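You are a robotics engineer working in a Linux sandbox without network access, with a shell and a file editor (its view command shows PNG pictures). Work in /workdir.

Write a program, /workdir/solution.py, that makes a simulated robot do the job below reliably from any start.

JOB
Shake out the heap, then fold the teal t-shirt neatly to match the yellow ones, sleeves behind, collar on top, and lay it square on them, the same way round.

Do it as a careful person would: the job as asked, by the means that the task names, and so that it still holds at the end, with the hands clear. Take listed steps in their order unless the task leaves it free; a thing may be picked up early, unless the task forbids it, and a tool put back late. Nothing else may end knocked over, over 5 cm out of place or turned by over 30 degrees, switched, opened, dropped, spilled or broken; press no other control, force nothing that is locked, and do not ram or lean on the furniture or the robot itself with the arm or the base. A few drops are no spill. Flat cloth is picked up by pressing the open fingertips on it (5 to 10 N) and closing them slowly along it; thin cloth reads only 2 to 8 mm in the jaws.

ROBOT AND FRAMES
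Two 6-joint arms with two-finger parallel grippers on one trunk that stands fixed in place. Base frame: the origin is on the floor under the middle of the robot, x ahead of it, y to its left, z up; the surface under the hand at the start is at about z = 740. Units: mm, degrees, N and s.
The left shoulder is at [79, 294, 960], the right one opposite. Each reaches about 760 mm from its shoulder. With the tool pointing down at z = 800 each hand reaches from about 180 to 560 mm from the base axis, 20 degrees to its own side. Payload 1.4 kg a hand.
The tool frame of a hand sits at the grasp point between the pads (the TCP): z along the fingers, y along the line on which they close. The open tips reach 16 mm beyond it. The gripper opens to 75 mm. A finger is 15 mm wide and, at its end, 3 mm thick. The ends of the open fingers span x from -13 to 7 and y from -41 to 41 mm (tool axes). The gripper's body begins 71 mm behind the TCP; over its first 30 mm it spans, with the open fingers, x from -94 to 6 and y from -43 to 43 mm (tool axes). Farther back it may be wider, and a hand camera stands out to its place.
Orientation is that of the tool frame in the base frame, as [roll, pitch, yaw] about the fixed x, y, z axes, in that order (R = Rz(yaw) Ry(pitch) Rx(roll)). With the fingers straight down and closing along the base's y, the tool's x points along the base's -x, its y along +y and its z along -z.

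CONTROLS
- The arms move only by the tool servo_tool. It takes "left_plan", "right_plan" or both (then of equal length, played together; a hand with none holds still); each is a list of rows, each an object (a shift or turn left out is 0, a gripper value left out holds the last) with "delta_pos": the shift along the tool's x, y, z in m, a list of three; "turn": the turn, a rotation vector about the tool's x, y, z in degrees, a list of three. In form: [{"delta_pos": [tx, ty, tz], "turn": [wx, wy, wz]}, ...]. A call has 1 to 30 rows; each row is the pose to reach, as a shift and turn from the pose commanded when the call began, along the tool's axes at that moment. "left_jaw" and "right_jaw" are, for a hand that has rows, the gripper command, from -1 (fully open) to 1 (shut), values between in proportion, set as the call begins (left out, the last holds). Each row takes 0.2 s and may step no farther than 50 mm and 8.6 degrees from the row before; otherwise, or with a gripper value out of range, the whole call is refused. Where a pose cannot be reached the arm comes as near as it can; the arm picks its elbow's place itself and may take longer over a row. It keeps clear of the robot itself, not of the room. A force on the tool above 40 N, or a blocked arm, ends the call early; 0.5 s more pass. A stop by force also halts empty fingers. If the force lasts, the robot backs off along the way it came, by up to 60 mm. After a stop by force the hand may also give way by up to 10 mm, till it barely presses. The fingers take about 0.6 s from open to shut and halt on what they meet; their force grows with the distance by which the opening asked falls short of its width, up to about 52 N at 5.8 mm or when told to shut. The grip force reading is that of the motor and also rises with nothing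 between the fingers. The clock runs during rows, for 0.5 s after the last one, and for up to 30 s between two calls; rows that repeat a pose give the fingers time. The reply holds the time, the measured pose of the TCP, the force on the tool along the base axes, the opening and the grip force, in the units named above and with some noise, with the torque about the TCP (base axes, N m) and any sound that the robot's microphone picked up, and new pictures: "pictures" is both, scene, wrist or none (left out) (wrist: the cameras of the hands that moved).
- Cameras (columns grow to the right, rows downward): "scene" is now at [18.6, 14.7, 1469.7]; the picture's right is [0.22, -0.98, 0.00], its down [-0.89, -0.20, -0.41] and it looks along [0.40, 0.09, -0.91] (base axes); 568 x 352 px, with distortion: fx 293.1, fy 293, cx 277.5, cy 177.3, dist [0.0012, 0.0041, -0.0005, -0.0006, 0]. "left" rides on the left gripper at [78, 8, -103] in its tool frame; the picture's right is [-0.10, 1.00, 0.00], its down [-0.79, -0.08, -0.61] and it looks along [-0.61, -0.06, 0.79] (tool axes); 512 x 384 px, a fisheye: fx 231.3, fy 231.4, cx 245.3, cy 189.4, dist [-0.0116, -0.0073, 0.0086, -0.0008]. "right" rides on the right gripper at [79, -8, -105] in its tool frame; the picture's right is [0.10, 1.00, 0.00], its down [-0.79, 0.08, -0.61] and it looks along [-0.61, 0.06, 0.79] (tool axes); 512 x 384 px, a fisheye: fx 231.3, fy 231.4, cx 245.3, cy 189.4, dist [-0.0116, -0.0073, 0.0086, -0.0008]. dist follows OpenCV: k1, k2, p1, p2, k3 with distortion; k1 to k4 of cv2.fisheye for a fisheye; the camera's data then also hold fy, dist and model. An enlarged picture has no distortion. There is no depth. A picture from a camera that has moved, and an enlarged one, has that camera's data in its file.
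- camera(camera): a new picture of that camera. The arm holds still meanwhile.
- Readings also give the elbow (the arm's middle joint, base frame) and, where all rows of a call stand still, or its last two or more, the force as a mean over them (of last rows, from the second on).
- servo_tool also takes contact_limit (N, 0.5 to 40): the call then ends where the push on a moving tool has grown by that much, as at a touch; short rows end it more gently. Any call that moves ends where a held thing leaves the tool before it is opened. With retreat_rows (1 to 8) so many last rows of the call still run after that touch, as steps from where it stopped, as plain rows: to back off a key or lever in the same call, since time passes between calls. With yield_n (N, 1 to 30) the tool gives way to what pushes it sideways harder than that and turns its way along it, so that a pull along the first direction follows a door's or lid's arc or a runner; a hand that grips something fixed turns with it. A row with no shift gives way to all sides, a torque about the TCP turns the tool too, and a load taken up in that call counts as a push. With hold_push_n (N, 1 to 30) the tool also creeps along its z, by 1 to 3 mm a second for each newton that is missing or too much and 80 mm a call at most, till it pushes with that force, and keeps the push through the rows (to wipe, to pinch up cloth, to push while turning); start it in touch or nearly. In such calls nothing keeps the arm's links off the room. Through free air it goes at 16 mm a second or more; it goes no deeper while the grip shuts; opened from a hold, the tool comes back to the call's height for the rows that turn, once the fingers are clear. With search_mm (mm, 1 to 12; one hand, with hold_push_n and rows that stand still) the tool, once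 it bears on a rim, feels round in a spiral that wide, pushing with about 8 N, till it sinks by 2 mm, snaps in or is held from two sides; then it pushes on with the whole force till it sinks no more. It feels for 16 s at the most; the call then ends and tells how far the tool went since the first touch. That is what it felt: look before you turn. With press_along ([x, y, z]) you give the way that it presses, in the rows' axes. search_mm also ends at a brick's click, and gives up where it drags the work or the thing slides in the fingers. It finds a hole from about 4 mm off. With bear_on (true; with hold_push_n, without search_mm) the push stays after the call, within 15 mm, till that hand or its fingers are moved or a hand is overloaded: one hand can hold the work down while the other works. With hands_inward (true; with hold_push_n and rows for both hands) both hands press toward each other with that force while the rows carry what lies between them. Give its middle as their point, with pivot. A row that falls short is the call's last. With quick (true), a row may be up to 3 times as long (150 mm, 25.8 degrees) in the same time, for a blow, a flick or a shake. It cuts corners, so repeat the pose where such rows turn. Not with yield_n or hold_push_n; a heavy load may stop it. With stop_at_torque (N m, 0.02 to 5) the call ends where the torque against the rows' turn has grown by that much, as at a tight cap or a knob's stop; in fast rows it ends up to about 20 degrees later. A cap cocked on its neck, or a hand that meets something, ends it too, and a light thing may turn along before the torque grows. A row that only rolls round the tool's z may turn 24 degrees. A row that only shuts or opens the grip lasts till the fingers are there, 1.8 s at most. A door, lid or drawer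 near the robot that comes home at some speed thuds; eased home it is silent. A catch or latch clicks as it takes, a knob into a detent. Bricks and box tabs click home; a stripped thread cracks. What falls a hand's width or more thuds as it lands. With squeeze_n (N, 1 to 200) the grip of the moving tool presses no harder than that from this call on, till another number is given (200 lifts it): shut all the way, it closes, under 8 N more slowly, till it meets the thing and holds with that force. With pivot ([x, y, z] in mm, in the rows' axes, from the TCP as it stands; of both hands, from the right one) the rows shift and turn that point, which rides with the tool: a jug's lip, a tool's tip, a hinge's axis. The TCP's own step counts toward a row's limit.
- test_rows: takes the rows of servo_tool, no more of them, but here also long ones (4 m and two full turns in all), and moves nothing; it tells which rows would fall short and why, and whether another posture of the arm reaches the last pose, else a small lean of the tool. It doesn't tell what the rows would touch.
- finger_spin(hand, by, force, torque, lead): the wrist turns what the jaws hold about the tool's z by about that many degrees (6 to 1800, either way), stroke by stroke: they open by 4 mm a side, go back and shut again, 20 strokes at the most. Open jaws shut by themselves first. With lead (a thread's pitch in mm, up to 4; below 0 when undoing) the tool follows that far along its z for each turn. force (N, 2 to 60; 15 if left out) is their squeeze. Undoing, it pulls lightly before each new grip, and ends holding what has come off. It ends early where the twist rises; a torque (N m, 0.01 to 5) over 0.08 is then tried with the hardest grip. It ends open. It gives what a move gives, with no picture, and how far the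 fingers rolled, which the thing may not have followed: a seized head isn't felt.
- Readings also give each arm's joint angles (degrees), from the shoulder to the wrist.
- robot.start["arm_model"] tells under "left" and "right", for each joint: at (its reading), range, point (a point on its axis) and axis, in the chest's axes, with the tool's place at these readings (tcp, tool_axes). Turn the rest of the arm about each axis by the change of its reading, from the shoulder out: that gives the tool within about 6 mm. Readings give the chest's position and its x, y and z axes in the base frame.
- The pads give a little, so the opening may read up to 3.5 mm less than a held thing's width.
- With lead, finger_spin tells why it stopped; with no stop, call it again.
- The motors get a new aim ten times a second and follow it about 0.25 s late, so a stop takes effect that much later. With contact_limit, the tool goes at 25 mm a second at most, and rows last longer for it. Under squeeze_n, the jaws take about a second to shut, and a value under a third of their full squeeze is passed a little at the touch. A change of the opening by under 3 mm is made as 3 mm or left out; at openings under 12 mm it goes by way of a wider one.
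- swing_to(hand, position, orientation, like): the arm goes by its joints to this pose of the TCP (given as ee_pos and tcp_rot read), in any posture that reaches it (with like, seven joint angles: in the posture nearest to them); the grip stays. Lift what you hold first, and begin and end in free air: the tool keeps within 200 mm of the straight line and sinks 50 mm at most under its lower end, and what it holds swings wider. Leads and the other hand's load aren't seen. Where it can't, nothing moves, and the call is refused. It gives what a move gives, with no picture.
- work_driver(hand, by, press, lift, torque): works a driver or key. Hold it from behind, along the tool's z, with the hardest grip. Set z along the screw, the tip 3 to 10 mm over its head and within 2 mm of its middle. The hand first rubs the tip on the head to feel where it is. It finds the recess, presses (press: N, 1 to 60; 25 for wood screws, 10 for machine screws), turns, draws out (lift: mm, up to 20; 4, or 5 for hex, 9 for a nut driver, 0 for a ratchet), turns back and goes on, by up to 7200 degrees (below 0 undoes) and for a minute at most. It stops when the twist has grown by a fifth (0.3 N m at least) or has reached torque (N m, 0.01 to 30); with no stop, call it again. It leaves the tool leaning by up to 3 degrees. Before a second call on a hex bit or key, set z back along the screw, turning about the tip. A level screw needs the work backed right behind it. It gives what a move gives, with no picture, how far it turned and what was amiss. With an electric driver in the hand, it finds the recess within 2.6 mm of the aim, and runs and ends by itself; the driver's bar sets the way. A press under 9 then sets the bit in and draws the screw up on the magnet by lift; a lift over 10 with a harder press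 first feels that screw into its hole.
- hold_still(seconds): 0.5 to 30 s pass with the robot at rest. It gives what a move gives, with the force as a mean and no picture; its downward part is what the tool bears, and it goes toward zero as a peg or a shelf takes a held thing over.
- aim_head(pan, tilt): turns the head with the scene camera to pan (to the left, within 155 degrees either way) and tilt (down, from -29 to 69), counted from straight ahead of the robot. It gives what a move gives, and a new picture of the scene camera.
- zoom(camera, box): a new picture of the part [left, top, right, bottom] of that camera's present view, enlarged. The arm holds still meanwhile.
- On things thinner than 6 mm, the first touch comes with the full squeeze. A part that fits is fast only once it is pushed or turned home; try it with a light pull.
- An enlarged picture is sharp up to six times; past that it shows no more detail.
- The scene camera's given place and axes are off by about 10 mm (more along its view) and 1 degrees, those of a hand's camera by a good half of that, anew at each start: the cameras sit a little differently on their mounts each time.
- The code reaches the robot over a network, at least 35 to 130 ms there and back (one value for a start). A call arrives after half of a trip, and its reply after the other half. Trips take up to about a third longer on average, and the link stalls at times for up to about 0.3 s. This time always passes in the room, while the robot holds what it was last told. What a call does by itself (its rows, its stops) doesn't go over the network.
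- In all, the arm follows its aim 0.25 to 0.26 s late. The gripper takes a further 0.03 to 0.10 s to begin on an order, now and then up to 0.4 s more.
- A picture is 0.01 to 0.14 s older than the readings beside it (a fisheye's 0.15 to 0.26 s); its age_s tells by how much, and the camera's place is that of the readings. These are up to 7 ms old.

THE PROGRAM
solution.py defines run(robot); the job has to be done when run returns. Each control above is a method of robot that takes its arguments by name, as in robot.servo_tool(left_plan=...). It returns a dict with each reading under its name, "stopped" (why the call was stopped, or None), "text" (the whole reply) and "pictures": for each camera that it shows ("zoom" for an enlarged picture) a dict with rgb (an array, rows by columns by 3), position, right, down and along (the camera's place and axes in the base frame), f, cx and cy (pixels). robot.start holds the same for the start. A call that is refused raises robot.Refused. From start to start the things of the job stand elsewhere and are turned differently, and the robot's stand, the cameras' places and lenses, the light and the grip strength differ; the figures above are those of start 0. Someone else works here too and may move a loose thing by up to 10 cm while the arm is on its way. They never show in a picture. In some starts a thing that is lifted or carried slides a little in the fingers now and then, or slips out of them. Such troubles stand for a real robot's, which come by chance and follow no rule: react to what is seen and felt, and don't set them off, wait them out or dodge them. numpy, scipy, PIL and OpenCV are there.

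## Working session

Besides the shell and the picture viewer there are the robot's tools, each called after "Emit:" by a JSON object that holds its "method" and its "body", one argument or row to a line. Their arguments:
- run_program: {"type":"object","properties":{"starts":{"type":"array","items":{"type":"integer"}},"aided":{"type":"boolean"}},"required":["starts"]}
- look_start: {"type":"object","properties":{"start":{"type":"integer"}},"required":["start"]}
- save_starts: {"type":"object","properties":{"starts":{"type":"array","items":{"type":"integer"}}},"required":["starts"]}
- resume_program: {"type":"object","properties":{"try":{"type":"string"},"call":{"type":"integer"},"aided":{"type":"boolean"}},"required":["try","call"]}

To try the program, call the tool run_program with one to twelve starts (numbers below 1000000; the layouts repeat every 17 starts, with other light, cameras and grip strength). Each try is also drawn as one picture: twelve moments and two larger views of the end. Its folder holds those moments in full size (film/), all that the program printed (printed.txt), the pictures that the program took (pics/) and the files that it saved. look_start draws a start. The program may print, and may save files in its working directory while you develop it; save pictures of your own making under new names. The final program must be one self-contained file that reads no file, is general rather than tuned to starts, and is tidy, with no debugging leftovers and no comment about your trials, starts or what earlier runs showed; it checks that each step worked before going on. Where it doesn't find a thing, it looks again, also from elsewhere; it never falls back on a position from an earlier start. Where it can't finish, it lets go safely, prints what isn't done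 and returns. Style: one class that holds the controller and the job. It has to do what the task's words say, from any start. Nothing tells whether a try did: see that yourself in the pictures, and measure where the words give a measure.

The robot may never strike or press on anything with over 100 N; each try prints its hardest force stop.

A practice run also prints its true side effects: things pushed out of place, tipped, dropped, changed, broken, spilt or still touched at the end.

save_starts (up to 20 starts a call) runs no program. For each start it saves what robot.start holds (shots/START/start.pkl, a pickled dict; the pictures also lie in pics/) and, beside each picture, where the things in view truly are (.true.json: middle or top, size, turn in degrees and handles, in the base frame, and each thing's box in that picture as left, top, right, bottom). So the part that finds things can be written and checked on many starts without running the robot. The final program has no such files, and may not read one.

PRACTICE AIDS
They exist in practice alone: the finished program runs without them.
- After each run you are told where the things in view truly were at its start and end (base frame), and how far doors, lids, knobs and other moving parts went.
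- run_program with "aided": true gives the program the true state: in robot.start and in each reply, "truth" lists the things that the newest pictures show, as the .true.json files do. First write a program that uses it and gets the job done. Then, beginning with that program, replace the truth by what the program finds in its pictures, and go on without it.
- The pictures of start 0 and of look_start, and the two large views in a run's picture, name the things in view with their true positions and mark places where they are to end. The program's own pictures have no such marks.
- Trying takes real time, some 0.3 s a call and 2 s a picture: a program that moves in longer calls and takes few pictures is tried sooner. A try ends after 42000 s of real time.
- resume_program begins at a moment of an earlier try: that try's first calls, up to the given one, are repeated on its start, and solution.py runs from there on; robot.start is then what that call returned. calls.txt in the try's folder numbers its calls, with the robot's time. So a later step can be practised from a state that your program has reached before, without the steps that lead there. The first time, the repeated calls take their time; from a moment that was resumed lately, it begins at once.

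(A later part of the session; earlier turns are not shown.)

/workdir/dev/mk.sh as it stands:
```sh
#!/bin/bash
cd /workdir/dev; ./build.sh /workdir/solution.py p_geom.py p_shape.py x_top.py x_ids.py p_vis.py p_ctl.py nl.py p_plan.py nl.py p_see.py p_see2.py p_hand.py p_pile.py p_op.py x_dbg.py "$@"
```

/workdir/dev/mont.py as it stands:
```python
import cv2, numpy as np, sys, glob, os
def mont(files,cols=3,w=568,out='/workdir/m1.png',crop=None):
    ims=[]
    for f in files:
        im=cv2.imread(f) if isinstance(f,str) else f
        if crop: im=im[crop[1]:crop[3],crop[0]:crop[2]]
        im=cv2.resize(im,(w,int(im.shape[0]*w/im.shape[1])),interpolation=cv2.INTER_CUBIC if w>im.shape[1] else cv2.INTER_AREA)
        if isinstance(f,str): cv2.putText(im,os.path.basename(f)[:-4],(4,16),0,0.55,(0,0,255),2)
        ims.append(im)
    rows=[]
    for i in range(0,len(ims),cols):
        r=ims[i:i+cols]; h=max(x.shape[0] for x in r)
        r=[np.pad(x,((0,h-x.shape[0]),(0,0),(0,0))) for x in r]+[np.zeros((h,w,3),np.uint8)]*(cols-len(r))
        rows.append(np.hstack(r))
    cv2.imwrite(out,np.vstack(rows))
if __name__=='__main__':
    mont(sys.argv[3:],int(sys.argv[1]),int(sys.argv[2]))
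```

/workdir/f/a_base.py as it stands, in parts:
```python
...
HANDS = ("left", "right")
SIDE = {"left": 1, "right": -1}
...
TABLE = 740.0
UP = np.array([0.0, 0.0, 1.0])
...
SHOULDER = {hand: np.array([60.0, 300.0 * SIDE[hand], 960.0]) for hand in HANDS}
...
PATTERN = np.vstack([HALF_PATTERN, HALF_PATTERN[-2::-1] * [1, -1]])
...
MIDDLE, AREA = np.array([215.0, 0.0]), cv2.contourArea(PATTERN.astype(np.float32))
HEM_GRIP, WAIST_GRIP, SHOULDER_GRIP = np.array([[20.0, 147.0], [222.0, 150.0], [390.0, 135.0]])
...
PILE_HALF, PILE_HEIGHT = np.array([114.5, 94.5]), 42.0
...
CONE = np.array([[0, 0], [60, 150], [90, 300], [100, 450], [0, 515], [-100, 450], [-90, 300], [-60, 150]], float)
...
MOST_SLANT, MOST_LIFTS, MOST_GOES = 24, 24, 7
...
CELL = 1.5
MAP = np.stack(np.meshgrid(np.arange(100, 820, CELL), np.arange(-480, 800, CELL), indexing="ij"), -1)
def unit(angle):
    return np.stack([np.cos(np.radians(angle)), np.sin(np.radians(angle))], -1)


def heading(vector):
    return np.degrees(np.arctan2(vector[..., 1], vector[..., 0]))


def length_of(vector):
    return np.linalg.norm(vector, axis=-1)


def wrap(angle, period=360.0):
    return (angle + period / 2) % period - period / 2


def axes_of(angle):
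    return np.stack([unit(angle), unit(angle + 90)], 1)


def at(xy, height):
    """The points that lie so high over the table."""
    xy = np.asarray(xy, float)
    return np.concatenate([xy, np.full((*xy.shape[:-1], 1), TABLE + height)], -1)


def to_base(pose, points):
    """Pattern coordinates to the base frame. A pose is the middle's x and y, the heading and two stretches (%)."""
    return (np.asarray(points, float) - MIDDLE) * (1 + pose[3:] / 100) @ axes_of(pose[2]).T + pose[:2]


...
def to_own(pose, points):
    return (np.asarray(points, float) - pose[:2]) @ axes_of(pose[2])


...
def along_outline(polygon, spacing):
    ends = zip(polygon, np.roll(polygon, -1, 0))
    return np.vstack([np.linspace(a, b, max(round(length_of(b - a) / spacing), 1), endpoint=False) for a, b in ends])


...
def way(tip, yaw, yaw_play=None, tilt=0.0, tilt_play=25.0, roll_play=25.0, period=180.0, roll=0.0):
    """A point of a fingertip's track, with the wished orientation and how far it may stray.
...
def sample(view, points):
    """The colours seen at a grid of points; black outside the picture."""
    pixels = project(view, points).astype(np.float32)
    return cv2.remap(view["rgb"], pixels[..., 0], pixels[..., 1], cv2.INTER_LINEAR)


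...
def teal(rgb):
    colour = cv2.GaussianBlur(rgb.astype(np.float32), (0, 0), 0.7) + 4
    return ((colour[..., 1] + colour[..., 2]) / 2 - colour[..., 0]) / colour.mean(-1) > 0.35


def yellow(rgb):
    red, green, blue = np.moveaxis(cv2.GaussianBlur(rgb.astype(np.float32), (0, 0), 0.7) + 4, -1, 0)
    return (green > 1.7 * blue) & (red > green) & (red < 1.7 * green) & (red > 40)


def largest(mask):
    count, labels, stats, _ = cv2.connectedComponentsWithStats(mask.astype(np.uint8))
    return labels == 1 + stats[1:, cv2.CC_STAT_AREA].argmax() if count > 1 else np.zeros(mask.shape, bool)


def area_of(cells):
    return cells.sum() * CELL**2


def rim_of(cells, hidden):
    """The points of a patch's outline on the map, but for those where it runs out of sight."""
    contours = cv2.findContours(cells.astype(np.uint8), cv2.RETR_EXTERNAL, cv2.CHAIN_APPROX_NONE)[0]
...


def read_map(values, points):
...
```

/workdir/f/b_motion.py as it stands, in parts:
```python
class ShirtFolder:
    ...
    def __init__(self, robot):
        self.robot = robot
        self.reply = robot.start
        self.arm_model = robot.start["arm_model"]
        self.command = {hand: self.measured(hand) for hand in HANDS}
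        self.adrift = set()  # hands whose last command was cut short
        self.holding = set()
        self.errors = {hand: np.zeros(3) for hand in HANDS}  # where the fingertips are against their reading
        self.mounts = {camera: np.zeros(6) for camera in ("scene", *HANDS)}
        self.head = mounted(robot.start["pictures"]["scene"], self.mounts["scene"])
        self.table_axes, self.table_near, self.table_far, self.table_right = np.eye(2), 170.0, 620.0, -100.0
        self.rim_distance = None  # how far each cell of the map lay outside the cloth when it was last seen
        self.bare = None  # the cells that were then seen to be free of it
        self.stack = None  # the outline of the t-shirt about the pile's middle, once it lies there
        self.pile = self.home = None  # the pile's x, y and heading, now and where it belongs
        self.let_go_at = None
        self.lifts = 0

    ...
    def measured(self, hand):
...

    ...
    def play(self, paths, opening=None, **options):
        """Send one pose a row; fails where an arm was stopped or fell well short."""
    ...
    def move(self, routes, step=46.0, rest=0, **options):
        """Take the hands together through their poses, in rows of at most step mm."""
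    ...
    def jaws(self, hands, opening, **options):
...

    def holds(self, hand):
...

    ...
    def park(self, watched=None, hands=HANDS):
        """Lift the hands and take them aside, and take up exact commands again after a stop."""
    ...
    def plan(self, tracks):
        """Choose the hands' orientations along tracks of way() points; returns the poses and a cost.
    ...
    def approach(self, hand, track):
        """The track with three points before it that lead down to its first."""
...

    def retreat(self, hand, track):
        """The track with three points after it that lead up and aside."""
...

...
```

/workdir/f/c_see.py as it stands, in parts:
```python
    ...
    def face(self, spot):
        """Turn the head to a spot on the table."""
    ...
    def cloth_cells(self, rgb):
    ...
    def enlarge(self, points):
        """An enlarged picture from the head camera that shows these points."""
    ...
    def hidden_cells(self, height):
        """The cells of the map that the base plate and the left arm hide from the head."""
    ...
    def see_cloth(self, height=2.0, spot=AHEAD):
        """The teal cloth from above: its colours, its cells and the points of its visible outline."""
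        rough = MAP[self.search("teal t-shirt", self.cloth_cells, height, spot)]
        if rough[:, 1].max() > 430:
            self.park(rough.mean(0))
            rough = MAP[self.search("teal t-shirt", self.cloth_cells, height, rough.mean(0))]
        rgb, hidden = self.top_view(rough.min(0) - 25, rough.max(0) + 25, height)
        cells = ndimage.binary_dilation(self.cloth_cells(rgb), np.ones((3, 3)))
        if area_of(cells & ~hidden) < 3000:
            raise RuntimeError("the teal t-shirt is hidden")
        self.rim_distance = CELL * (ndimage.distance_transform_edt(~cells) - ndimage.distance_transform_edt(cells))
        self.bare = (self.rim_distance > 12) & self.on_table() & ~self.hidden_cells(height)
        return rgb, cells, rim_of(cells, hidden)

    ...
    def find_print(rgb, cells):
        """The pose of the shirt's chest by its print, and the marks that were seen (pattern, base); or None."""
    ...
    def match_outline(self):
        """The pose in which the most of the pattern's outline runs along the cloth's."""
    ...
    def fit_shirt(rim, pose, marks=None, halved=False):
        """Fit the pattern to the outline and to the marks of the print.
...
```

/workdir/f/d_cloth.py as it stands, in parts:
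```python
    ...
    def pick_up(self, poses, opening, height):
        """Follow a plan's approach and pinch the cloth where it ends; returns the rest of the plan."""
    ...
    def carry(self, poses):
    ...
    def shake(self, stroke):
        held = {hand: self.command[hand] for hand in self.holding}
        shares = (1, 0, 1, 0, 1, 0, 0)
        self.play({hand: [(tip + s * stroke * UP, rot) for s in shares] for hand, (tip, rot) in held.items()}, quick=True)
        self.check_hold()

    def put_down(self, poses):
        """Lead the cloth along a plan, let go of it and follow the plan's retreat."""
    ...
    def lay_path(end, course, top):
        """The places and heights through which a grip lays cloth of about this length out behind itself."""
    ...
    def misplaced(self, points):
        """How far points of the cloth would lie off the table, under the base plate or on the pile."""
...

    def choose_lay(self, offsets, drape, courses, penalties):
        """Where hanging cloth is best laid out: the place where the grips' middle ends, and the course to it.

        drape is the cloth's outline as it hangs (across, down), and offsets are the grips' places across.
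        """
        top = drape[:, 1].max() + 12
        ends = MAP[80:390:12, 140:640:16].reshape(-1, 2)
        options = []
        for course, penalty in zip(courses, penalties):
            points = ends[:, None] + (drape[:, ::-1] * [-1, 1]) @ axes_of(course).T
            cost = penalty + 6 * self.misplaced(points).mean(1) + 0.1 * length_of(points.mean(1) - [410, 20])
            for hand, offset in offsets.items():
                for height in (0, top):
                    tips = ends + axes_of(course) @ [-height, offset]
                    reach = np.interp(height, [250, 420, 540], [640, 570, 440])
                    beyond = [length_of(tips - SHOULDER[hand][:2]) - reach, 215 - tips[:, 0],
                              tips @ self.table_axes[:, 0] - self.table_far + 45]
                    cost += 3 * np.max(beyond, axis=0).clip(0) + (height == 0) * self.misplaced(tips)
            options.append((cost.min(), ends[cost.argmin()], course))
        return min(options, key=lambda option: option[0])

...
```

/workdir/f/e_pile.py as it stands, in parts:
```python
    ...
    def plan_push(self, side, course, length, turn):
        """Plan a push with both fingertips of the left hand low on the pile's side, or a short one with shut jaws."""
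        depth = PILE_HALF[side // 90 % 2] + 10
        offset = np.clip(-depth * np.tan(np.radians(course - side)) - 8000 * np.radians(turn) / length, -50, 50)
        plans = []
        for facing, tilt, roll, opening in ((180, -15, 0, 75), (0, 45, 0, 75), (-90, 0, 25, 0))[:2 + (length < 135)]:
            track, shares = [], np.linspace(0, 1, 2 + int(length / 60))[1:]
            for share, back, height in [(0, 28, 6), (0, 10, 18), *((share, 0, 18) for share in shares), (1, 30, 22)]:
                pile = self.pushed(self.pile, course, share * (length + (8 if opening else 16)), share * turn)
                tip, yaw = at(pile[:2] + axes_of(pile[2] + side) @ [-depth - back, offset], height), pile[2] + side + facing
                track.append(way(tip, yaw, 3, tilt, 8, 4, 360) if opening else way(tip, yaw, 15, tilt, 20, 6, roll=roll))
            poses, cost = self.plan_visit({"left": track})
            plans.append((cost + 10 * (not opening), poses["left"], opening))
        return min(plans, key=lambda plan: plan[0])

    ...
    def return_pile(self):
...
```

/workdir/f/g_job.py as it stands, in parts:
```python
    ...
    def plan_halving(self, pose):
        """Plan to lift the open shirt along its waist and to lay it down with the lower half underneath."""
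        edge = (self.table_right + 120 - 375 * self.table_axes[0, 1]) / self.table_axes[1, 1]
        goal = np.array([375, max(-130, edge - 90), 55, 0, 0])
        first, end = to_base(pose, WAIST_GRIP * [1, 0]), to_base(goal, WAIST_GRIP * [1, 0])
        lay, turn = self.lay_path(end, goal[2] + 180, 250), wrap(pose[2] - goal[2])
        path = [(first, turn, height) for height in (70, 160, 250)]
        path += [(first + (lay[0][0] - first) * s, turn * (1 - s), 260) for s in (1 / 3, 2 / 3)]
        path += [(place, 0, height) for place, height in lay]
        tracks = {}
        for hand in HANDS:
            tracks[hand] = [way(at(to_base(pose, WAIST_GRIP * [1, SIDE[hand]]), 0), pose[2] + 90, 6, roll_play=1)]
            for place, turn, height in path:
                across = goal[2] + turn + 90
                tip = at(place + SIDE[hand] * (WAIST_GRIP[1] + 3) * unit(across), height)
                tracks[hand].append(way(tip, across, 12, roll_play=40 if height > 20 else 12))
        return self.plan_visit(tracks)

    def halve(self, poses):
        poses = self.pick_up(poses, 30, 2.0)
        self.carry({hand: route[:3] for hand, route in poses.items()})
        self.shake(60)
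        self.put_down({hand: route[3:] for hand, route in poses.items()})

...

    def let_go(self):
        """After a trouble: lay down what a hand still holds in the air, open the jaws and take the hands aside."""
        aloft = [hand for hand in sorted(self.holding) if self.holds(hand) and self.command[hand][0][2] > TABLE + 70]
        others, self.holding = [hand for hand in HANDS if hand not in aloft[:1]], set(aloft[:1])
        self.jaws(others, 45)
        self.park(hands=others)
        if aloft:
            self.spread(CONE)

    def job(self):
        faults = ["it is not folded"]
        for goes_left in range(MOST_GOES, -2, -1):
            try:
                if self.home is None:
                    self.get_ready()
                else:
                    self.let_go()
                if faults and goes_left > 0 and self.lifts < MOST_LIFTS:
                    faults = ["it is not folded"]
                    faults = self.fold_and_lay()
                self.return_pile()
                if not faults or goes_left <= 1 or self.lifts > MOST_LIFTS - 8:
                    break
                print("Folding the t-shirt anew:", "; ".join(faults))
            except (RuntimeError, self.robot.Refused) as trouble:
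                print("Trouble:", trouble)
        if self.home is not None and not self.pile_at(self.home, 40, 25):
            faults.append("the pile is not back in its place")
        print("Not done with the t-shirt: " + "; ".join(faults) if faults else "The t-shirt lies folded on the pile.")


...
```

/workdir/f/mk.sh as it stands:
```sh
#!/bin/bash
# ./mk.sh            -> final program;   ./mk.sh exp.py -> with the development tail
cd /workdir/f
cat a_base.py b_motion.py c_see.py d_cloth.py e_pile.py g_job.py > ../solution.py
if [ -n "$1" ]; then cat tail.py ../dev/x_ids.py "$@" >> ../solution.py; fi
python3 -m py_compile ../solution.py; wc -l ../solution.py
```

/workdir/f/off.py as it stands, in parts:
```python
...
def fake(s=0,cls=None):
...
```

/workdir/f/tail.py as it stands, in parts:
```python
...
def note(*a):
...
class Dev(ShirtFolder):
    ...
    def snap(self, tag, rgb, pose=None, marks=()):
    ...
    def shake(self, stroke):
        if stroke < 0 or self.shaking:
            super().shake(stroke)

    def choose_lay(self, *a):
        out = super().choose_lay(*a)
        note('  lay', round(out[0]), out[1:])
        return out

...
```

```bash
cd /workdir/f && cp -r /workdir/f /workdir/f_run019 && python3 - <<'EOF'
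import re
def sub(fn, a, b):
    s=open(fn).read(); assert s.count(a)==1,(fn,a,s.count(a)); open(fn,'w').write(s.replace(a,b))
sub('c_see.py','''        self.bare = (self.rim_distance > 12)''','''        self.hidden = ndimage.binary_dilation(hidden, iterations=4)
        self.bare = (self.rim_distance > 12)''')
sub('b_motion.py','''        self.bare = None  # the cells that were then seen to be free of it''','''        self.bare = self.hidden = None  # the cells that were then seen to be free of it, and those out of sight''')
s=open('d_cloth.py').read()
i=s.index('    def choose_lay(')
s=s[:i]+'''    def choose_lay(self, offsets, drape, straight):
        """Where hanging cloth is best laid out: the place where the grips' middle ends, and the course to it.

        drape is the cloth's outline as it hangs (across, down), and offsets are the grips' places across.
        """
        top = drape[:, 1].max() + 12
        ends = MAP[80:390:12, 140:640:16].reshape(-1, 2)
        options = []
        for course in straight + np.arange(-50, 51, 10.0):
            points = ends[:, None] + (drape[:, ::-1] * [-1, 1]) @ axes_of(course).T
            cost = 6 * self.misplaced(points).mean(1) + 0.1 * length_of(points.mean(1) - [410, 20])
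            for hand, offset in offsets.items():
                for height in (0, top):
                    tips = ends + axes_of(course) @ [-height, offset]
                    reach = np.interp(height, [250, 420, 540], [640, 570, 440])
                    beyond = [length_of(tips - SHOULDER[hand][:2]) - reach, 215 - tips[:, 0],
                              tips @ self.table_axes[:, 0] - self.table_far + 45]
                    cost += 3 * np.max(beyond, axis=0).clip(0) + (height == 0) * self.misplaced(tips)
            options.append((cost.min() + ((course - straight) / 10) ** 2, ends[cost.argmin()], course))
        return min(options, key=lambda option: option[0])[1:]

    def spread(self, drape, sense=1):
        """Lay the hanging cloth out on the free part of the table.

        One hand goes to its other side; two go away from the robot (sense 1) or toward it (-1).
        """
        tips = {hand: self.command[hand][0] + self.errors[hand] for hand in sorted(self.holding)}
        middle, first, both = np.mean(list(tips.values()), axis=0), min(tips), len(tips) > 1
        half, straight = length_of(tips[first] - middle), 90 * (1 - sense if both else -SIDE[first])
        end, course = self.choose_lay({hand: sense * SIDE[hand] * half for hand in tips}, drape * [sense, 1], straight)
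        turn = (course - straight) * both
        path = [(place, turn, height) for place, height in self.lay_path(end, course, drape[:, 1].max() + 12)]
        path.insert(0, ((middle[:2] + path[0][0]) / 2, turn / 2, path[0][2]))
        tracks = {hand: self.retreat(hand, self.loose_track(path, SIDE[hand] * half)) for hand in tips}
        self.put_down(self.plan(tracks)[0])

    @staticmethod
    def loose_track(path, offset):
        """A grip's track, so far to the left of a path of (middle, turn, height), with its orientation left free."""
        return [way(at(middle + offset * unit(turn + 90), height), turn + 90, tilt_play=35, roll_play=35)
                for middle, turn, height in path]

    def plan_lift(self, grips, drape, span=0.0):
        """Plan to pinch the cloth at these places and to let it hang in front of the robot, the grips so far apart."""
        first, top = np.mean(list(grips.values()), axis=0), drape[:, 1].max() + 12
        across = grips["left"] - grips["right"] if span else np.zeros(2)
        turn = wrap(heading(across) - 90) if span else 0
        hanging = np.array([400.0, 90.0 * np.mean([SIDE[hand] for hand in grips])])
        path = [(first + (hanging - first) * s, turn * (1 - s), height)
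                for s, height in ((0, 90), (0.2, 0.5 * top), (0.6, 0.8 * top), (1, top))]
        tracks = {}
        for hand, grip in grips.items():
            level = PILE_HEIGHT * (np.abs(to_own(self.pile, grip)) < PILE_HALF + 10).all()
            tracks[hand] = self.approach(hand, [way(at(grip, level), turn + 90, 40 if span else None, roll_play=1),
                                                *self.loose_track(path[:2], SIDE[hand] * length_of(across) / 2),
                                                *self.loose_track(path[2:], SIDE[hand] * span / 2)])
        return self.plan(tracks)

    def lift_and_shake(self, poses):
        self.carry(self.pick_up(poses, 32, 2.0))
        self.shake(80)

    def let_go(self):
        """Open the jaws and take the hands aside; cloth that is held in the air is first laid out by one hand."""
        aloft = [hand for hand in sorted(self.holding) if self.holds(hand) and self.command[hand][0][2] > TABLE + 70]
        others, self.holding = [hand for hand in HANDS if hand not in aloft[:1]], set(aloft[:1])
        self.jaws(others, 45)
        self.park(hands=others)
        if aloft:
            self.spread(CONE)

    def print_faces_robot(self):
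        """Whether the head sees the print on the t-shirt that hangs between the hands."""
        left, right = (self.command[hand][0] for hand in HANDS)
        self.face((left + right)[:2] * 0.75)
        sheet = np.linspace(left, right, 150) - np.arange(0, left[2] - TABLE, 2.0)[:, None, None] * UP
        rgb = sample(self.enlarge(sheet.reshape(-1, 3)), sheet)
        cloth = ndimage.binary_closing(teal(rgb), iterations=14)
        return largest(yellow(rgb) & cloth).sum() > 100

    def ends_of(self, cells):
        """Places to pinch just inside the two ends of the cloth; first the one that was not last let go of."""
        points = MAP[cells & (MAP[..., 0] > 195)]
        hull = cv2.convexHull(points.astype(np.float32))[:, 0]
        spans = length_of(hull[:, None] - hull)
        tips = hull[list(np.unravel_index(spans.argmax(), spans.shape))]
        ends = [points[length_of(points - tip) < 36].mean(0) for tip in tips]
        return ends if self.let_go_at is None else sorted(ends, key=lambda end: -length_of(end - self.let_go_at))

    def draw_out(self, ends):
        """Hang the cloth from one end and lay it out at length; a corner of the shirt then trails at the other."""
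        options = []
        for index, end in enumerate(ends):
            for hand in HANDS:
                poses, cost = self.plan_lift({hand: end}, CONE)
                options.append((cost + 60 * index * (self.let_go_at is not None) + 40 * (hand == "right"), poses))
        self.lift_and_shake(min(options, key=lambda option: option[0])[1])
        self.spread(CONE)

    def stretch_out(self, ends):
        """Hang the cloth taut from both ends, which leaves it with a single fold."""
        grips = dict(zip(HANDS, sorted(ends, key=lambda end: -end[1])))
        span = min(length_of(ends[0] - ends[1]) + 80, 490)
        drape = along_outline(np.array([[-span / 2 - 20, 0], [span / 2 + 20, 0], [140, 320], [-140, 320]]), 80)
        self.lift_and_shake(self.plan_lift(grips, drape, span)[0])
        self.spread(drape, -1)

    def corner_gap(self, pose, grip):
        """How far the cloth's visible outline is from the pattern's near a point of the pattern."""
        outline = along_outline(PATTERN, 10)
        near = to_base(pose, outline[length_of(outline - grip) < 65])
        gaps = np.minimum(np.abs(read_map(self.rim_distance, near)), 35)
        return (gaps * (1 - read_map(self.hidden.astype(float), near))).mean()

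    def open_out(self, pose, face_up):
        """Hang the shirt from its shoulders or its hem and lay it face up, collar ahead; False if neither lies free.

        If it hangs the wrong way round for that, one hand lays it out, which swaps its sides for the next lift.
        """
        inner, options = MAP[(self.rim_distance < -16) & (MAP[..., 0] > 205)], []
        for corner, sense in ((SHOULDER_GRIP, 1), (HEM_GRIP, -1)):
            pair = corner * [[1, 1], [1, -1]]
            gap = max(self.corner_gap(pose, point) for point in pair)
            places = [inner[length_of(inner - place).argmin()] for place in to_base(pose, pair)]
            drape = (along_outline(PATTERN, 60) - corner * [1, 0])[:, ::-1] * [1, -sense]
            for swapped, (left, right) in enumerate((places, places[::-1])):
                if gap < (22 if face_up else 16) and left[1] > right[1] - 60:
                    poses, cost = self.plan_lift({"left": left, "right": right}, drape, length_of(left - right) + 10)
                    if cost < 200:
                        options.append((cost + 8 * gap + 200 * swapped * face_up, poses, drape, sense))
        if options:
            _, poses, drape, sense = min(options, key=lambda option: option[0])
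            self.lift_and_shake(poses)
            if self.print_faces_robot() == (sense == 1):
                self.spread(drape, sense)
            else:
                self.let_go()
        return bool(options)

    def lies_open(self, pose):
        limits = ((HEM_GRIP, 14), (WAIST_GRIP - [50, 0], 9))
        return all(self.corner_gap(pose, grip * [1, side]) < limit for grip, limit in limits for side in (1, -1))

    def shake_out(self):
        """Shake the shirt out till it lies open and face up within reach; returns the plan for halving it."""
        openings, stretched = 0, False
        while self.lifts < MOST_LIFTS:
            rgb, cells, rim = self.see_cloth()
            share = area_of(cells) / AREA
            if share > (0.46 if stretched else 0.66):
                found = self.find_print(rgb, cells)
                pose = self.fit_shirt(rim, *(found or [self.match_outline()]))[0]
                if found and share > 0.82 and self.lies_open(pose):
                    poses, cost = self.plan_halving(pose)
                    if cost < 160:
                        return poses
                if openings < 4 and self.open_out(pose, bool(found)):
                    openings, stretched = openings + 1, False
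                    continue
            ends = self.ends_of(cells)
            openings, stretched = 0, not stretched and length_of(ends[0] - ends[1]) > 350
            (self.stretch_out if stretched else self.draw_out)(ends)
        raise RuntimeError("the t-shirt would not lie open")

'''
s=s.replace('''        held = {hand: self.command[hand] for hand in self.holding}
        shares = (1, 0, 1, 0, 1, 0, 0)
        self.play({hand: [(tip + s * stroke * UP, rot) for s in shares] for hand, (tip, rot) in held.items()}, quick=True)
''','''        held, drops = {hand: self.command[hand] for hand in self.holding}, (stroke, 0) * 3 + (0,)
        self.play({hand: [(tip - drop * UP, rot) for drop in drops] for hand, (tip, rot) in held.items()}, quick=True)
''')
open('d_cloth.py','w').write(s)
s=open('g_job.py').read()
i=s.index('    def let_go(self)'); j=s.index('    def job(self)')
s=s[:i]+s[j:]
s=s.replace('''        path = [(first, turn, height) for height in (70, 160, 250)]
        path += [(first + (lay[0][0] - first) * s, turn * (1 - s), 260) for s in (1 / 3, 2 / 3)]''','''        path = [(first, turn, height) for height in (70, 170, 280)]
        path += [(first + (lay[0][0] - first) * s, turn * (1 - s), 260) for s in (1 / 3, 2 / 3)]''')
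s=s.replace("self.shake(60)","self.shake(40)")
open('g_job.py','w').write(s)
EOF
grep -n "return_pile" *.py; sed -n 1,200p ../dev/x_k3.py | head -120
```

```text
e_pile.py:161:    def return_pile(self):
g_job.py:114:                self.return_pile()
o2.py:19:    c.return_pile()

    def zigzag(self, pose, pile, level, path, us=(232, 410), v=100, opening=60, force=9, stretch=5, tilts=(18, -12), twist=14, peeks=(), release=35, lead=-6, last=3):
        """path: (b, z, share of the twist) of the fingertips in the pile's frame"""
        mid = (us[0] + us[1]) / 2
        first, along = to_base(pose, (mid, v)), mid - self.crease - 110
        lay = [(pile[:2] + along * unit(pile[2]) + lead * max(k, 0) * unit(pile[2]) + 95 * -unit(pile[2] + 90) + (b + 95) * unit(pile[2] + 90 + twist * k), pile[2] + twist * k + last * (1 - k), level + z, 1) for b, z, k in path]
        start, angle, top, _ = lay[0]
        pts = [(first, pose[2], 70, 0.3), (first, pose[2], 180, 1), (first, pose[2], 320, 1)]
        pts += [(first + (start - first) * s, pose[2] + (angle - pose[2]) * s, max(top, 380), 1) for s in (1 / 3, 2 / 3)]
        tracks = {}
        for hand, u, st, tilt in (('right', us[0], -stretch / 2, tilts[0]), ('left', us[1], stretch / 2, tilts[1])):
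            tracks[hand] = [way(at(to_base(pose, (u, v)), 1), pose[2], 8, tilt, 5, 1)]
            tracks[hand] += [way(at(c + (u + st * k - mid) * unit(a), z), a, 12, tilt + 7, 12, 40 if z > level + 30 else 20) for c, a, z, k in pts + lay]
        self.handle(tracks, peeks=peeks, release=release, opening=opening, height=4, force=force)

    @staticmethod
    def arc(pile, side, length, turn):
        """Where the pile gets to when it is pushed so far in that direction of its own, turning evenly."""
        chord, direction = length * np.sinc(turn / 360), np.radians(pile[..., 2] + side + turn / 2)
        return pile + np.stack(np.broadcast_arrays(chord * np.cos(direction), chord * np.sin(direction), turn), -1)

    def best_pushes(self, pile, goal):
        """For each side, the push that leaves the least to be done, perhaps by one more push to the left."""
        lengths, bends = (grid.ravel() for grid in np.meshgrid(np.arange(20, 420, 10.0), np.linspace(-0.18, 0.18, 13)))
        turns = lengths * bends
        effort = 12 + 0.01 * lengths + 150 * bends**2

        def miss(ends):
            return np.hypot(np.linalg.norm(ends[..., :2] - goal[:2], axis=-1), 1.2 * wrap(ends[..., 2] - goal[2]))

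        pushes = []
        for side in (0, 90, 180, 270):
            ends = self.arc(pile, side, lengths, turns)
            rest = miss(ends)
            if side % 180 == 0:
                rest = np.minimum(rest, (miss(self.arc(ends[:, None], 90, lengths, turns)) + effort).min(1))
            best = (rest + effort).argmin()
            pushes.append((rest[best] + effort[best] + 10 * (side > 90), side, lengths[best], turns[best]))
        return sorted(push for push in pushes if push[0] < miss(pile) + 20)

    def plan_push(self, pile, side, length, turn):
        depth = (94.5 if side % 180 else 114.5) + 10
        offset = np.clip(-np.radians(turn) / length * 15000, -50, 50)
        plans = []
        for facing, tilt, roll, opening in ((180, -15, 0, 75), (0, 27, 0, 75), (-90, 0, 22, 0))[:3 if length < 135 else 2]:
            track = []
            for s, back, height in [(0, 28, 6), (0, 10, 18), *((s, 0, 18) for s in np.linspace(0, 1, 2 + int(length / 60))[1:]), (1, 30, 22)]:
                now = self.arc(pile, side, s * (length + (8 if opening else 16)), s * turn)
                tip = now[:2] + axes_of(now[2] + side) @ [-depth - back, offset]
                track.append(way(at(tip, height), now[2] + side + facing, 4, tilt, 10, 4, 360) if opening else
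                             way(at(tip, height), now[2] + side + facing, 15, tilt, 20, 8, roll=roll))
            poses, cost = self.plan_grip({"left": track})
            plans.append((poses, cost + 10 * (not opening), opening))
            if cost < 25:
                break
        return min(plans, key=lambda plan: plan[1])

    def push_toward(self, pile, goal):
        options = []
        for rest, side, length, turn in self.best_pushes(pile, goal):
            if not options or rest < min(option[0] for option in options):
                poses, cost, opening = self.plan_push(pile, side, length, turn)
                end = self.arc(pile, side, length, turn)
                note('  option', side, length, round(turn), end, round(rest), round(cost), [ang(r) for p, r in poses['left'][3:-3]])
                options.append((rest + max(cost - 40, 0), poses["left"], end, opening))
        _, poses, end, opening = min(options, key=lambda option: option[0])
        if getattr(self, 'dry', 0):
            return end
        self.move({"left": poses[:3]}, opening=opening)
        self.move({"left": poses[3:4]}, step=15)
        self.log('down', ['left'])
        high = self.measured("left")[0][2] - TABLE - 14
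        if high > 0:
            self.move({"left": [(poses[3][0] - high * UP, poses[3][1])]})
        self.move({"left": poses[4:5]}, step=8)
        self.log('near', ['left'])
        self.move({"left": poses[5:-4]}, step=20)
        self.log('pushed', ['left'])
        self.move({"left": poses[-4:-2]})
        return end

    def choose_stage(self, home, y):
        def cost(stage):
            turning = max(abs(wrap(stage[2] - home[2])) - 0.18 * np.linalg.norm(stage[:2] - home[:2]), 0)
            pushes = self.best_pushes(stage, home)
            return (pushes[0][0] if pushes else 0) + 0.1 * abs(stage[0] - 440) + 0.3 * abs(stage[2] - 18) + 0.5 * turning
        return min((np.array([x, y, angle], float) for x in (410, 440, 465) for angle in (8, 18, 28)), key=cost)

    def see_stack(self, expected):
        self.park(expected[:2])
        self.face(expected[:2])
        rgb, hidden = self.top_view(expected[:2] - 220, expected[:2] + 220, 45)
        cells = largest(ndimage.binary_opening(ndimage.binary_closing(teal(rgb) | yellow(rgb), iterations=3), iterations=6))
        rim = max(cv2.findContours(cells.astype(np.uint8), cv2.RETR_EXTERNAL, cv2.CHAIN_APPROX_NONE)[0], key=len)[::3, 0, ::-1]
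        rim = MAP[tuple(rim[~ndimage.binary_dilation(hidden, iterations=4)[tuple(rim.T)]].T)]
        box, stack = np.array([[-128, 100], [108, 100], [108, -100], [-128, -100.]]), expected
        for scale in (20.0, 7.0):
            stack = least_squares(lambda p: np.r_[np.arctan(outside(box, (rim - p[:2]) @ axes_of(p[2])) / scale), np.maximum(outside(box, (rim - p[:2]) @ axes_of(p[2])) - 15, 0) / 15, (p - expected) / [25, 25, 10]], stack).x
        note('STACK', stack, 'expected', expected, [(t['centre'], t['yaw'] + 90) for t in self.reply.get('truth', []) if 'yellow' in t['name']])
        return stack

    def job(self):
        sid = start_id(self.robot)
        P = lambda x, y, a: np.array([x, y, a, 0, 0.])
        C1 = [(110, 335, 1), (95, 298, 1), (-20, 235, 1), (-140, 180, 1)]
        D1 = [(110, 325, 1), (80, 262, 1), (-40, 207, 1), (-160, 180, 1)]
        F2 = [(-102, 158, 0.9), (-40, 126, 0.6), (12, 86, 0.3), (52, 40, 0.1), (74, 10, 0)]
        G2 = [(-115, 150, 1), (-40, 130, 0.6), (22, 95, 0.3), (62, 45, 0.1), (76, 10, 0)]
        k = dict(path=C1 + F2, du=20, u2=400) | {
            0: {}, 9: dict(twist=20), 15: dict(lead=-16), 2: dict(path=D1 + F2), 3: dict(path=D1 + G2), 7: dict(path=C1 + G2),
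            12: dict(path=D1 + G2, twist=22), 10: dict(path=C1 + G2, twist=22, lead=-14), 1: dict(path=D1 + F2, lead=-16), 5: dict(u2=388), 14: dict(path=D1 + F2, twist=20, u2=388), 13: dict(path=D1 + F2, lead=2, u2=392)}[sid]
        note('VARIANT', k)
        self.setup()
        pose, _ = self.look('start')
        goal = P(375, max(-130, (self.table_right + 120 - 375 * self.table_axes[0, 1]) / self.table_axes[1, 1] - 90), 55)
        self.halve(pose, goal, crease=222)
        home = pile = self.find_pile()
        stage = self.choose_stage(home, goal[1] + 385)
        pile = self.see_pile(self.slide(pile, stage)[:2])
        self.from_above('bare', pile, 42)
```

```bash
cd /workdir/f && python3 - <<'EOF'
def sub(fn, a, b):
    s=open(fn).read(); assert s.count(a)==1,(fn,a,s.count(a)); open(fn,'w').write(s.replace(a,b))
sub('d_cloth.py','''            (self.stretch_out if stretched else self.draw_out)(ends)
''','''            (self.stretch_out if stretched else self.draw_out)(ends)
            self.return_pile()
''')
sub('e_pile.py','(-90, 0, 25, 0))','(-90, 0, 40, 0))')
sub('e_pile.py','''        self.move({"left": poses[3:4]}, step=15)
        high = self.measured("left")[0][2] - TABLE - 14
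        if high > 0:
            self.move({"left": [(poses[3][0] - min(high, 15) * UP, poses[3][1])]})
        self.move({"left": poses[4:5]}, step=8)
        self.move({"left": poses[5:-4]}, step=20)
        self.move({"left": poses[-4:-2]})
''','''        lower = 0.0
        for tip, rot in poses[3:-4]:
            self.move({"left": [(tip - lower * UP, rot)]}, step=16)
            lower = np.clip(lower + self.measured("left")[0][2] - tip[2], -12, 20)
        self.move({"left": poses[-4:-2]})
''')
sub('e_pile.py','''np.linspace(0, 1, 2 + int(length / 60))[1:]
            for share, back, height in [(0, 28, 6), (0, 10, 18), *((share, 0, 18) for share in shares), (1, 30, 22)]:''',
'''np.linspace(0, 1, 2 + int(length / 40))[1:]
            for share, back, height in [(0, 28, 12), (0, 8, 12), *((share, 0, 12) for share in shares), (1, 30, 22)]:''')
sub('tail.py','''        if stroke < 0 or self.shaking:''','''        if stroke > 60 or self.shaking:''')
sub('tail.py','''note('  lay', round(out[0]), out[1:])''','''note('  lay', out)''')
EOF
grep -h "^down\|^near\|^pushed" ../runs/018_start*/log.txt | cut -c1-120 | head -40
```

```text
down t=117.6 real=2503 | l p=[279 224 747] d=[-7  2  1] F=[-5  0  3] w=75.0
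near t=119.0 real=2583 | l p=[300 226 756] d=[-3 -2 -2] F=[ 5  0 -3] w=75.0
pushed t=121.0 real=2702 | l p=[412 263 760] d=[-3 -2  2] F=[-6  0  2] w=75.0
down t=131.2 real=2775 | l p=[577 180 759] d=[ 2 -1 13] F=[0 0 2] w=75.0
near t=133.5 real=2799 | l p=[571 192 764] d=[ 3 -5  6] F=[-11   1   0] w=75.0
pushed t=136.7 real=2984 | l p=[480 404 745] d=[ -5  -6 -13] F=[11  0 -2] w=75.0
down t=146.4 real=3016 | l p=[278 406 747] d=[ 0 -2  1] F=[0 1 3] w=0.0
near t=147.7 real=3018 | l p=[288 419 754] d=[-5  2 -4] F=[ 0 -2 -4] w=0.0
pushed t=148.9 real=3039 | l p=[341 445 763] d=[-3  4  5] F=[-6 -3  6] w=0.0
down t=113.0 real=2270 | l p=[441 139 750] d=[ 1 -1  4] F=[-10   6   2] w=75.0
near t=114.2 real=2280 | l p=[427 156 748] d=[ -7  -1 -10] F=[ 8 -5 -3] w=75.0
pushed t=117.8 real=2462 | l p=[346 394 751] d=[-2 -7 -7] F=[ 5 -2 -3] w=75.0
down t=122.5 real=2894 | l p=[268 273 745] d=[-5 -2 -1] F=[0 0 3] w=0.0
near t=123.7 real=2897 | l p=[289 274 756] d=[-2 -3 -2] F=[ 0 -2 -5] w=0.0
pushed t=125.2 real=2945 | l p=[366 288 759] d=[-3 -2  1] F=[-4 -2  2] w=0.0
down t=134.9 real=3028 | l p=[420 143 752] d=[-1 -3  6] F=[-2  2  3] w=75.0
near t=136.2 real=3081 | l p=[416 159 750] d=[-5 -5 -8] F=[ 5 -4 -3] w=75.0
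pushed t=140.0 real=3227 | l p=[417 401 754] d=[-13  -4  -4] F=[-5 -1  1] w=75.0
down t=149.7 real=3281 | l p=[656 314 758] d=[ 3 -2 12] F=[1 0 3] w=0.0
near t=152.0 real=3285 | l p=[651 328 764] d=[ 8 -2  6] F=[4 0 0] w=0.0
pushed t=153.4 real=3312 | l p=[617 390 767] d=[9 0 9] F=[-11   1   0] w=0.0
down t=163.0 real=3356 | l p=[416 344 753] d=[ 0 -1  7] F=[-1  1  3] w=75.0
near t=164.2 real=3359 | l p=[435 353 763] d=[ 4 -2  5] F=[-7 -2  2] w=75.0
pushed t=165.4 real=3383 | l p=[479 375 762] d=[ 3 -4  4] F=[-6 -3  1] w=75.0
down t=114.5 real=2172 | l p=[497 141 752] d=[-1  1  6] F=[-9  5  3] w=74.8
near t=115.7 real=2175 | l p=[497 154 764] d=[ 2 -3  6] F=[-12   6   1] w=74.8
pushed t=120.0 real=2367 | l p=[397 488 749] d=[ 1 -4 -9] F=[ 8  2 -3] w=74.8
down t=118.3 real=2752 | l p=[570 341 754] d=[3 3 8] F=[-1 -2  3] w=0.0
near t=119.8 real=2764 | l p=[553 336 761] d=[3 4 3] F=[-9 -5  2] w=0.0
pushed t=121.9 real=2882 | l p=[460 305 762] d=[ 8 -2  4] F=[8 2 0] w=0.0
down t=133.7 real=2973 | l p=[458 100 753] d=[ 2 -1  7] F=[-14   8   1] w=74.8
near t=135.1 real=2976 | l p=[440 116 747] d=[ -7   0 -11] F=[12 -8 -3] w=74.8
pushed t=139.7 real=3149 | l p=[267 400 753] d=[-4 -6 -5] F=[ 4  0 -2] w=74.8
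down t=114.7 real=2423 | l p=[283 209 747] d=[-7  3  1] F=[-4  0  2] w=74.9
near t=116.1 real=2489 | l p=[302 213 755] d=[-5  0 -3] F=[ 4 -2 -4] w=74.9
pushed t=118.2 real=2595 | l p=[400 254 761] d=[-5 -2  3] F=[-5  0  4] w=74.9
down t=128.5 real=2679 | l p=[550 169 759] d=[ 2 -1 13] F=[0 1 3] w=74.9
near t=130.8 real=2703 | l p=[543 184 764] d=[ 3 -3  6] F=[-10   3   1] w=74.9
pushed t=133.8 real=2854 | l p=[454 362 747] d=[ -5  -6 -11] F=[ 9 -1 -2] w=74.9
down t=108.4 real=2153 | l p=[276 238 746] d=[-8  3  0] F=[-4  0  2] w=75.0
```

```bash
cd /workdir/f && python3 - <<'EOF'
def sub(fn, a, b):
    s=open(fn).read(); assert s.count(a)==1,(fn,a,s.count(a)); open(fn,'w').write(s.replace(a,b))
sub('e_pile.py','''np.clip(lower + self.measured("left")[0][2] - tip[2], -12, 20)''','''np.clip(lower + 0.6 * (self.measured("left")[0][2] - tip[2]), -12, 20)''')
sub('e_pile.py','''[(0, 28, 12), (0, 8, 12), *((share, 0, 12) for''','''[(0, 28, 14), (0, 8, 14), *((share, 0, 13) for''')
EOF
./mk.sh none.py; cat > o4.py <<'EOF'
exec(open('off.py').read())
import sys
sys.path.insert(0,'/workdir/dev')
from mont import mont
note=lambda *a:None
ims=[]
class T(Dev):
    def save(self,tag,im):
        im=cv2.resize(im,(320,213),interpolation=cv2.INTER_AREA); cv2.putText(im,self.name+' '+tag,(4,16),0,0.5,(0,0,255),2); ims.append(im)
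    def see_cloth(self,*a):
        rgb=self.rgb; hidden=self.hidden_cells(2)|(rgb.max(-1)==0)
        cells = ndimage.binary_dilation(self.cloth_cells(rgb), np.ones((3, 3)))
        self.rim_distance = CELL * (ndimage.distance_transform_edt(~cells) - ndimage.distance_transform_edt(cells))
        self.hidden=ndimage.binary_dilation(hidden, iterations=4); self.seen=rgb; self.fitted=None
        return rgb,cells,rim_of(cells,hidden)
    def pick_up(self,poses,*a):
        self.snap(traceback.extract_stack()[-3].name,self.seen,self.fitted,[p[3][0] for p in poses.values()]); raise StopIteration
for s in (1,3,6,9,11,14):
    for f in sorted(glob.glob(f'/workdir/runs/019_start{s}/raw*_2.png')):
        c=fake(s,T); c.rgb=cv2.imread(f)[...,::-1].copy(); c.name=f'{s}/'+f[-8:-6]
        c.table_far+=30
        rgb,cells,rim=c.see_cloth(); share=area_of(cells)/AREA
        if share<0.43 or (s==14 and int(f[-8:-6])>11): continue
        found=c.find_print(rgb,cells); pose=c.fit_shirt(rim,*(found or [c.match_outline()]))[0]
        print(c.name,round(share,2),bool(found),[round(c.corner_gap(pose, g * [1, s])) for g in (HEM_GRIP, WAIST_GRIP - [50, 0], SHOULDER_GRIP) for s in (1, -1)])
        if found and share>0.82 and c.lies_open(pose) and c.plan_halving(pose)[1]<160: c.snap('OK',rgb,pose); continue
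        try:
            c.open_out(pose,bool(found)); c.snap('none',rgb,pose)
        except StopIteration: pass
mont(ims,6,320)
EOF
time python3 o4.py
```

```text
1454 ../solution.py
1/02 0.99 True [0, 1, 1, 1, 1, 1]
1/03 0.89 True [1, 15, 1, 2, 7, 10]
1/04 0.89 True [2, 3, 2, 2, 8, 14]
3/02 1.0 True [1, 0, 1, 1, 1, 2]
6/02 0.99 True [1, 1, 1, 2, 1, 1]
6/05 0.44 False [6, 0, 35, 11, 4, 13]
6/06 0.64 True [12, 0, 4, 13, 1, 8]
6/07 0.82 True [3, 4, 1, 11, 14, 6]
6/08 0.87 True [2, 2, 1, 3, 4, 10]
6/22 0.44 False [6, 33, 0, 10, 0, 3]
6/23 0.58 True [0, 9, 13, 2, 15, 2]
9/02 1.0 True [1, 1, 1, 1, 1, 1]
9/06 0.61 False [17, 0, 2, 3, 2, 11]
9/07 0.88 True [3, 11, 1, 14, 18, 14]
9/08 0.88 True [2, 4, 3, 2, 2, 4]
9/21 0.57 False [22, 0, 1, 3, 1, 12]
9/22 0.72 False [35, 33, 35, 6, 19, 7]
9/27 0.73 False [3, 2, 1, 2, 0, 12]
11/02 0.99 True [0, 0, 1, 1, 1, 1]
11/16 0.44 False [0, 0, 27, 0, 2, 15]
11/20 0.67 False [0, 10, 15, 2, 4, 2]
11/21 0.72 True [6, 2, 2, 1, 11, 12]
11/22 0.84 True [4, 5, 1, 2, 11, 4]
11/23 0.74 True [28, 34, 9, 33, 14, 6]
11/24 0.81 True [3, 2, 14, 1, 7, 1]
14/02 0.99 True [1, 1, 1, 1, 1, 1]
14/09 0.51 False [9, 2, 0, 16, 0, 14]
14/10 0.49 False [8, 21, 0, 2, 0, 22]
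14/11 0.49 False [10, 22, 0, 2, 0, 27]
real	1m31.322s
user	1m59.819s
sys	0m2.702s
```

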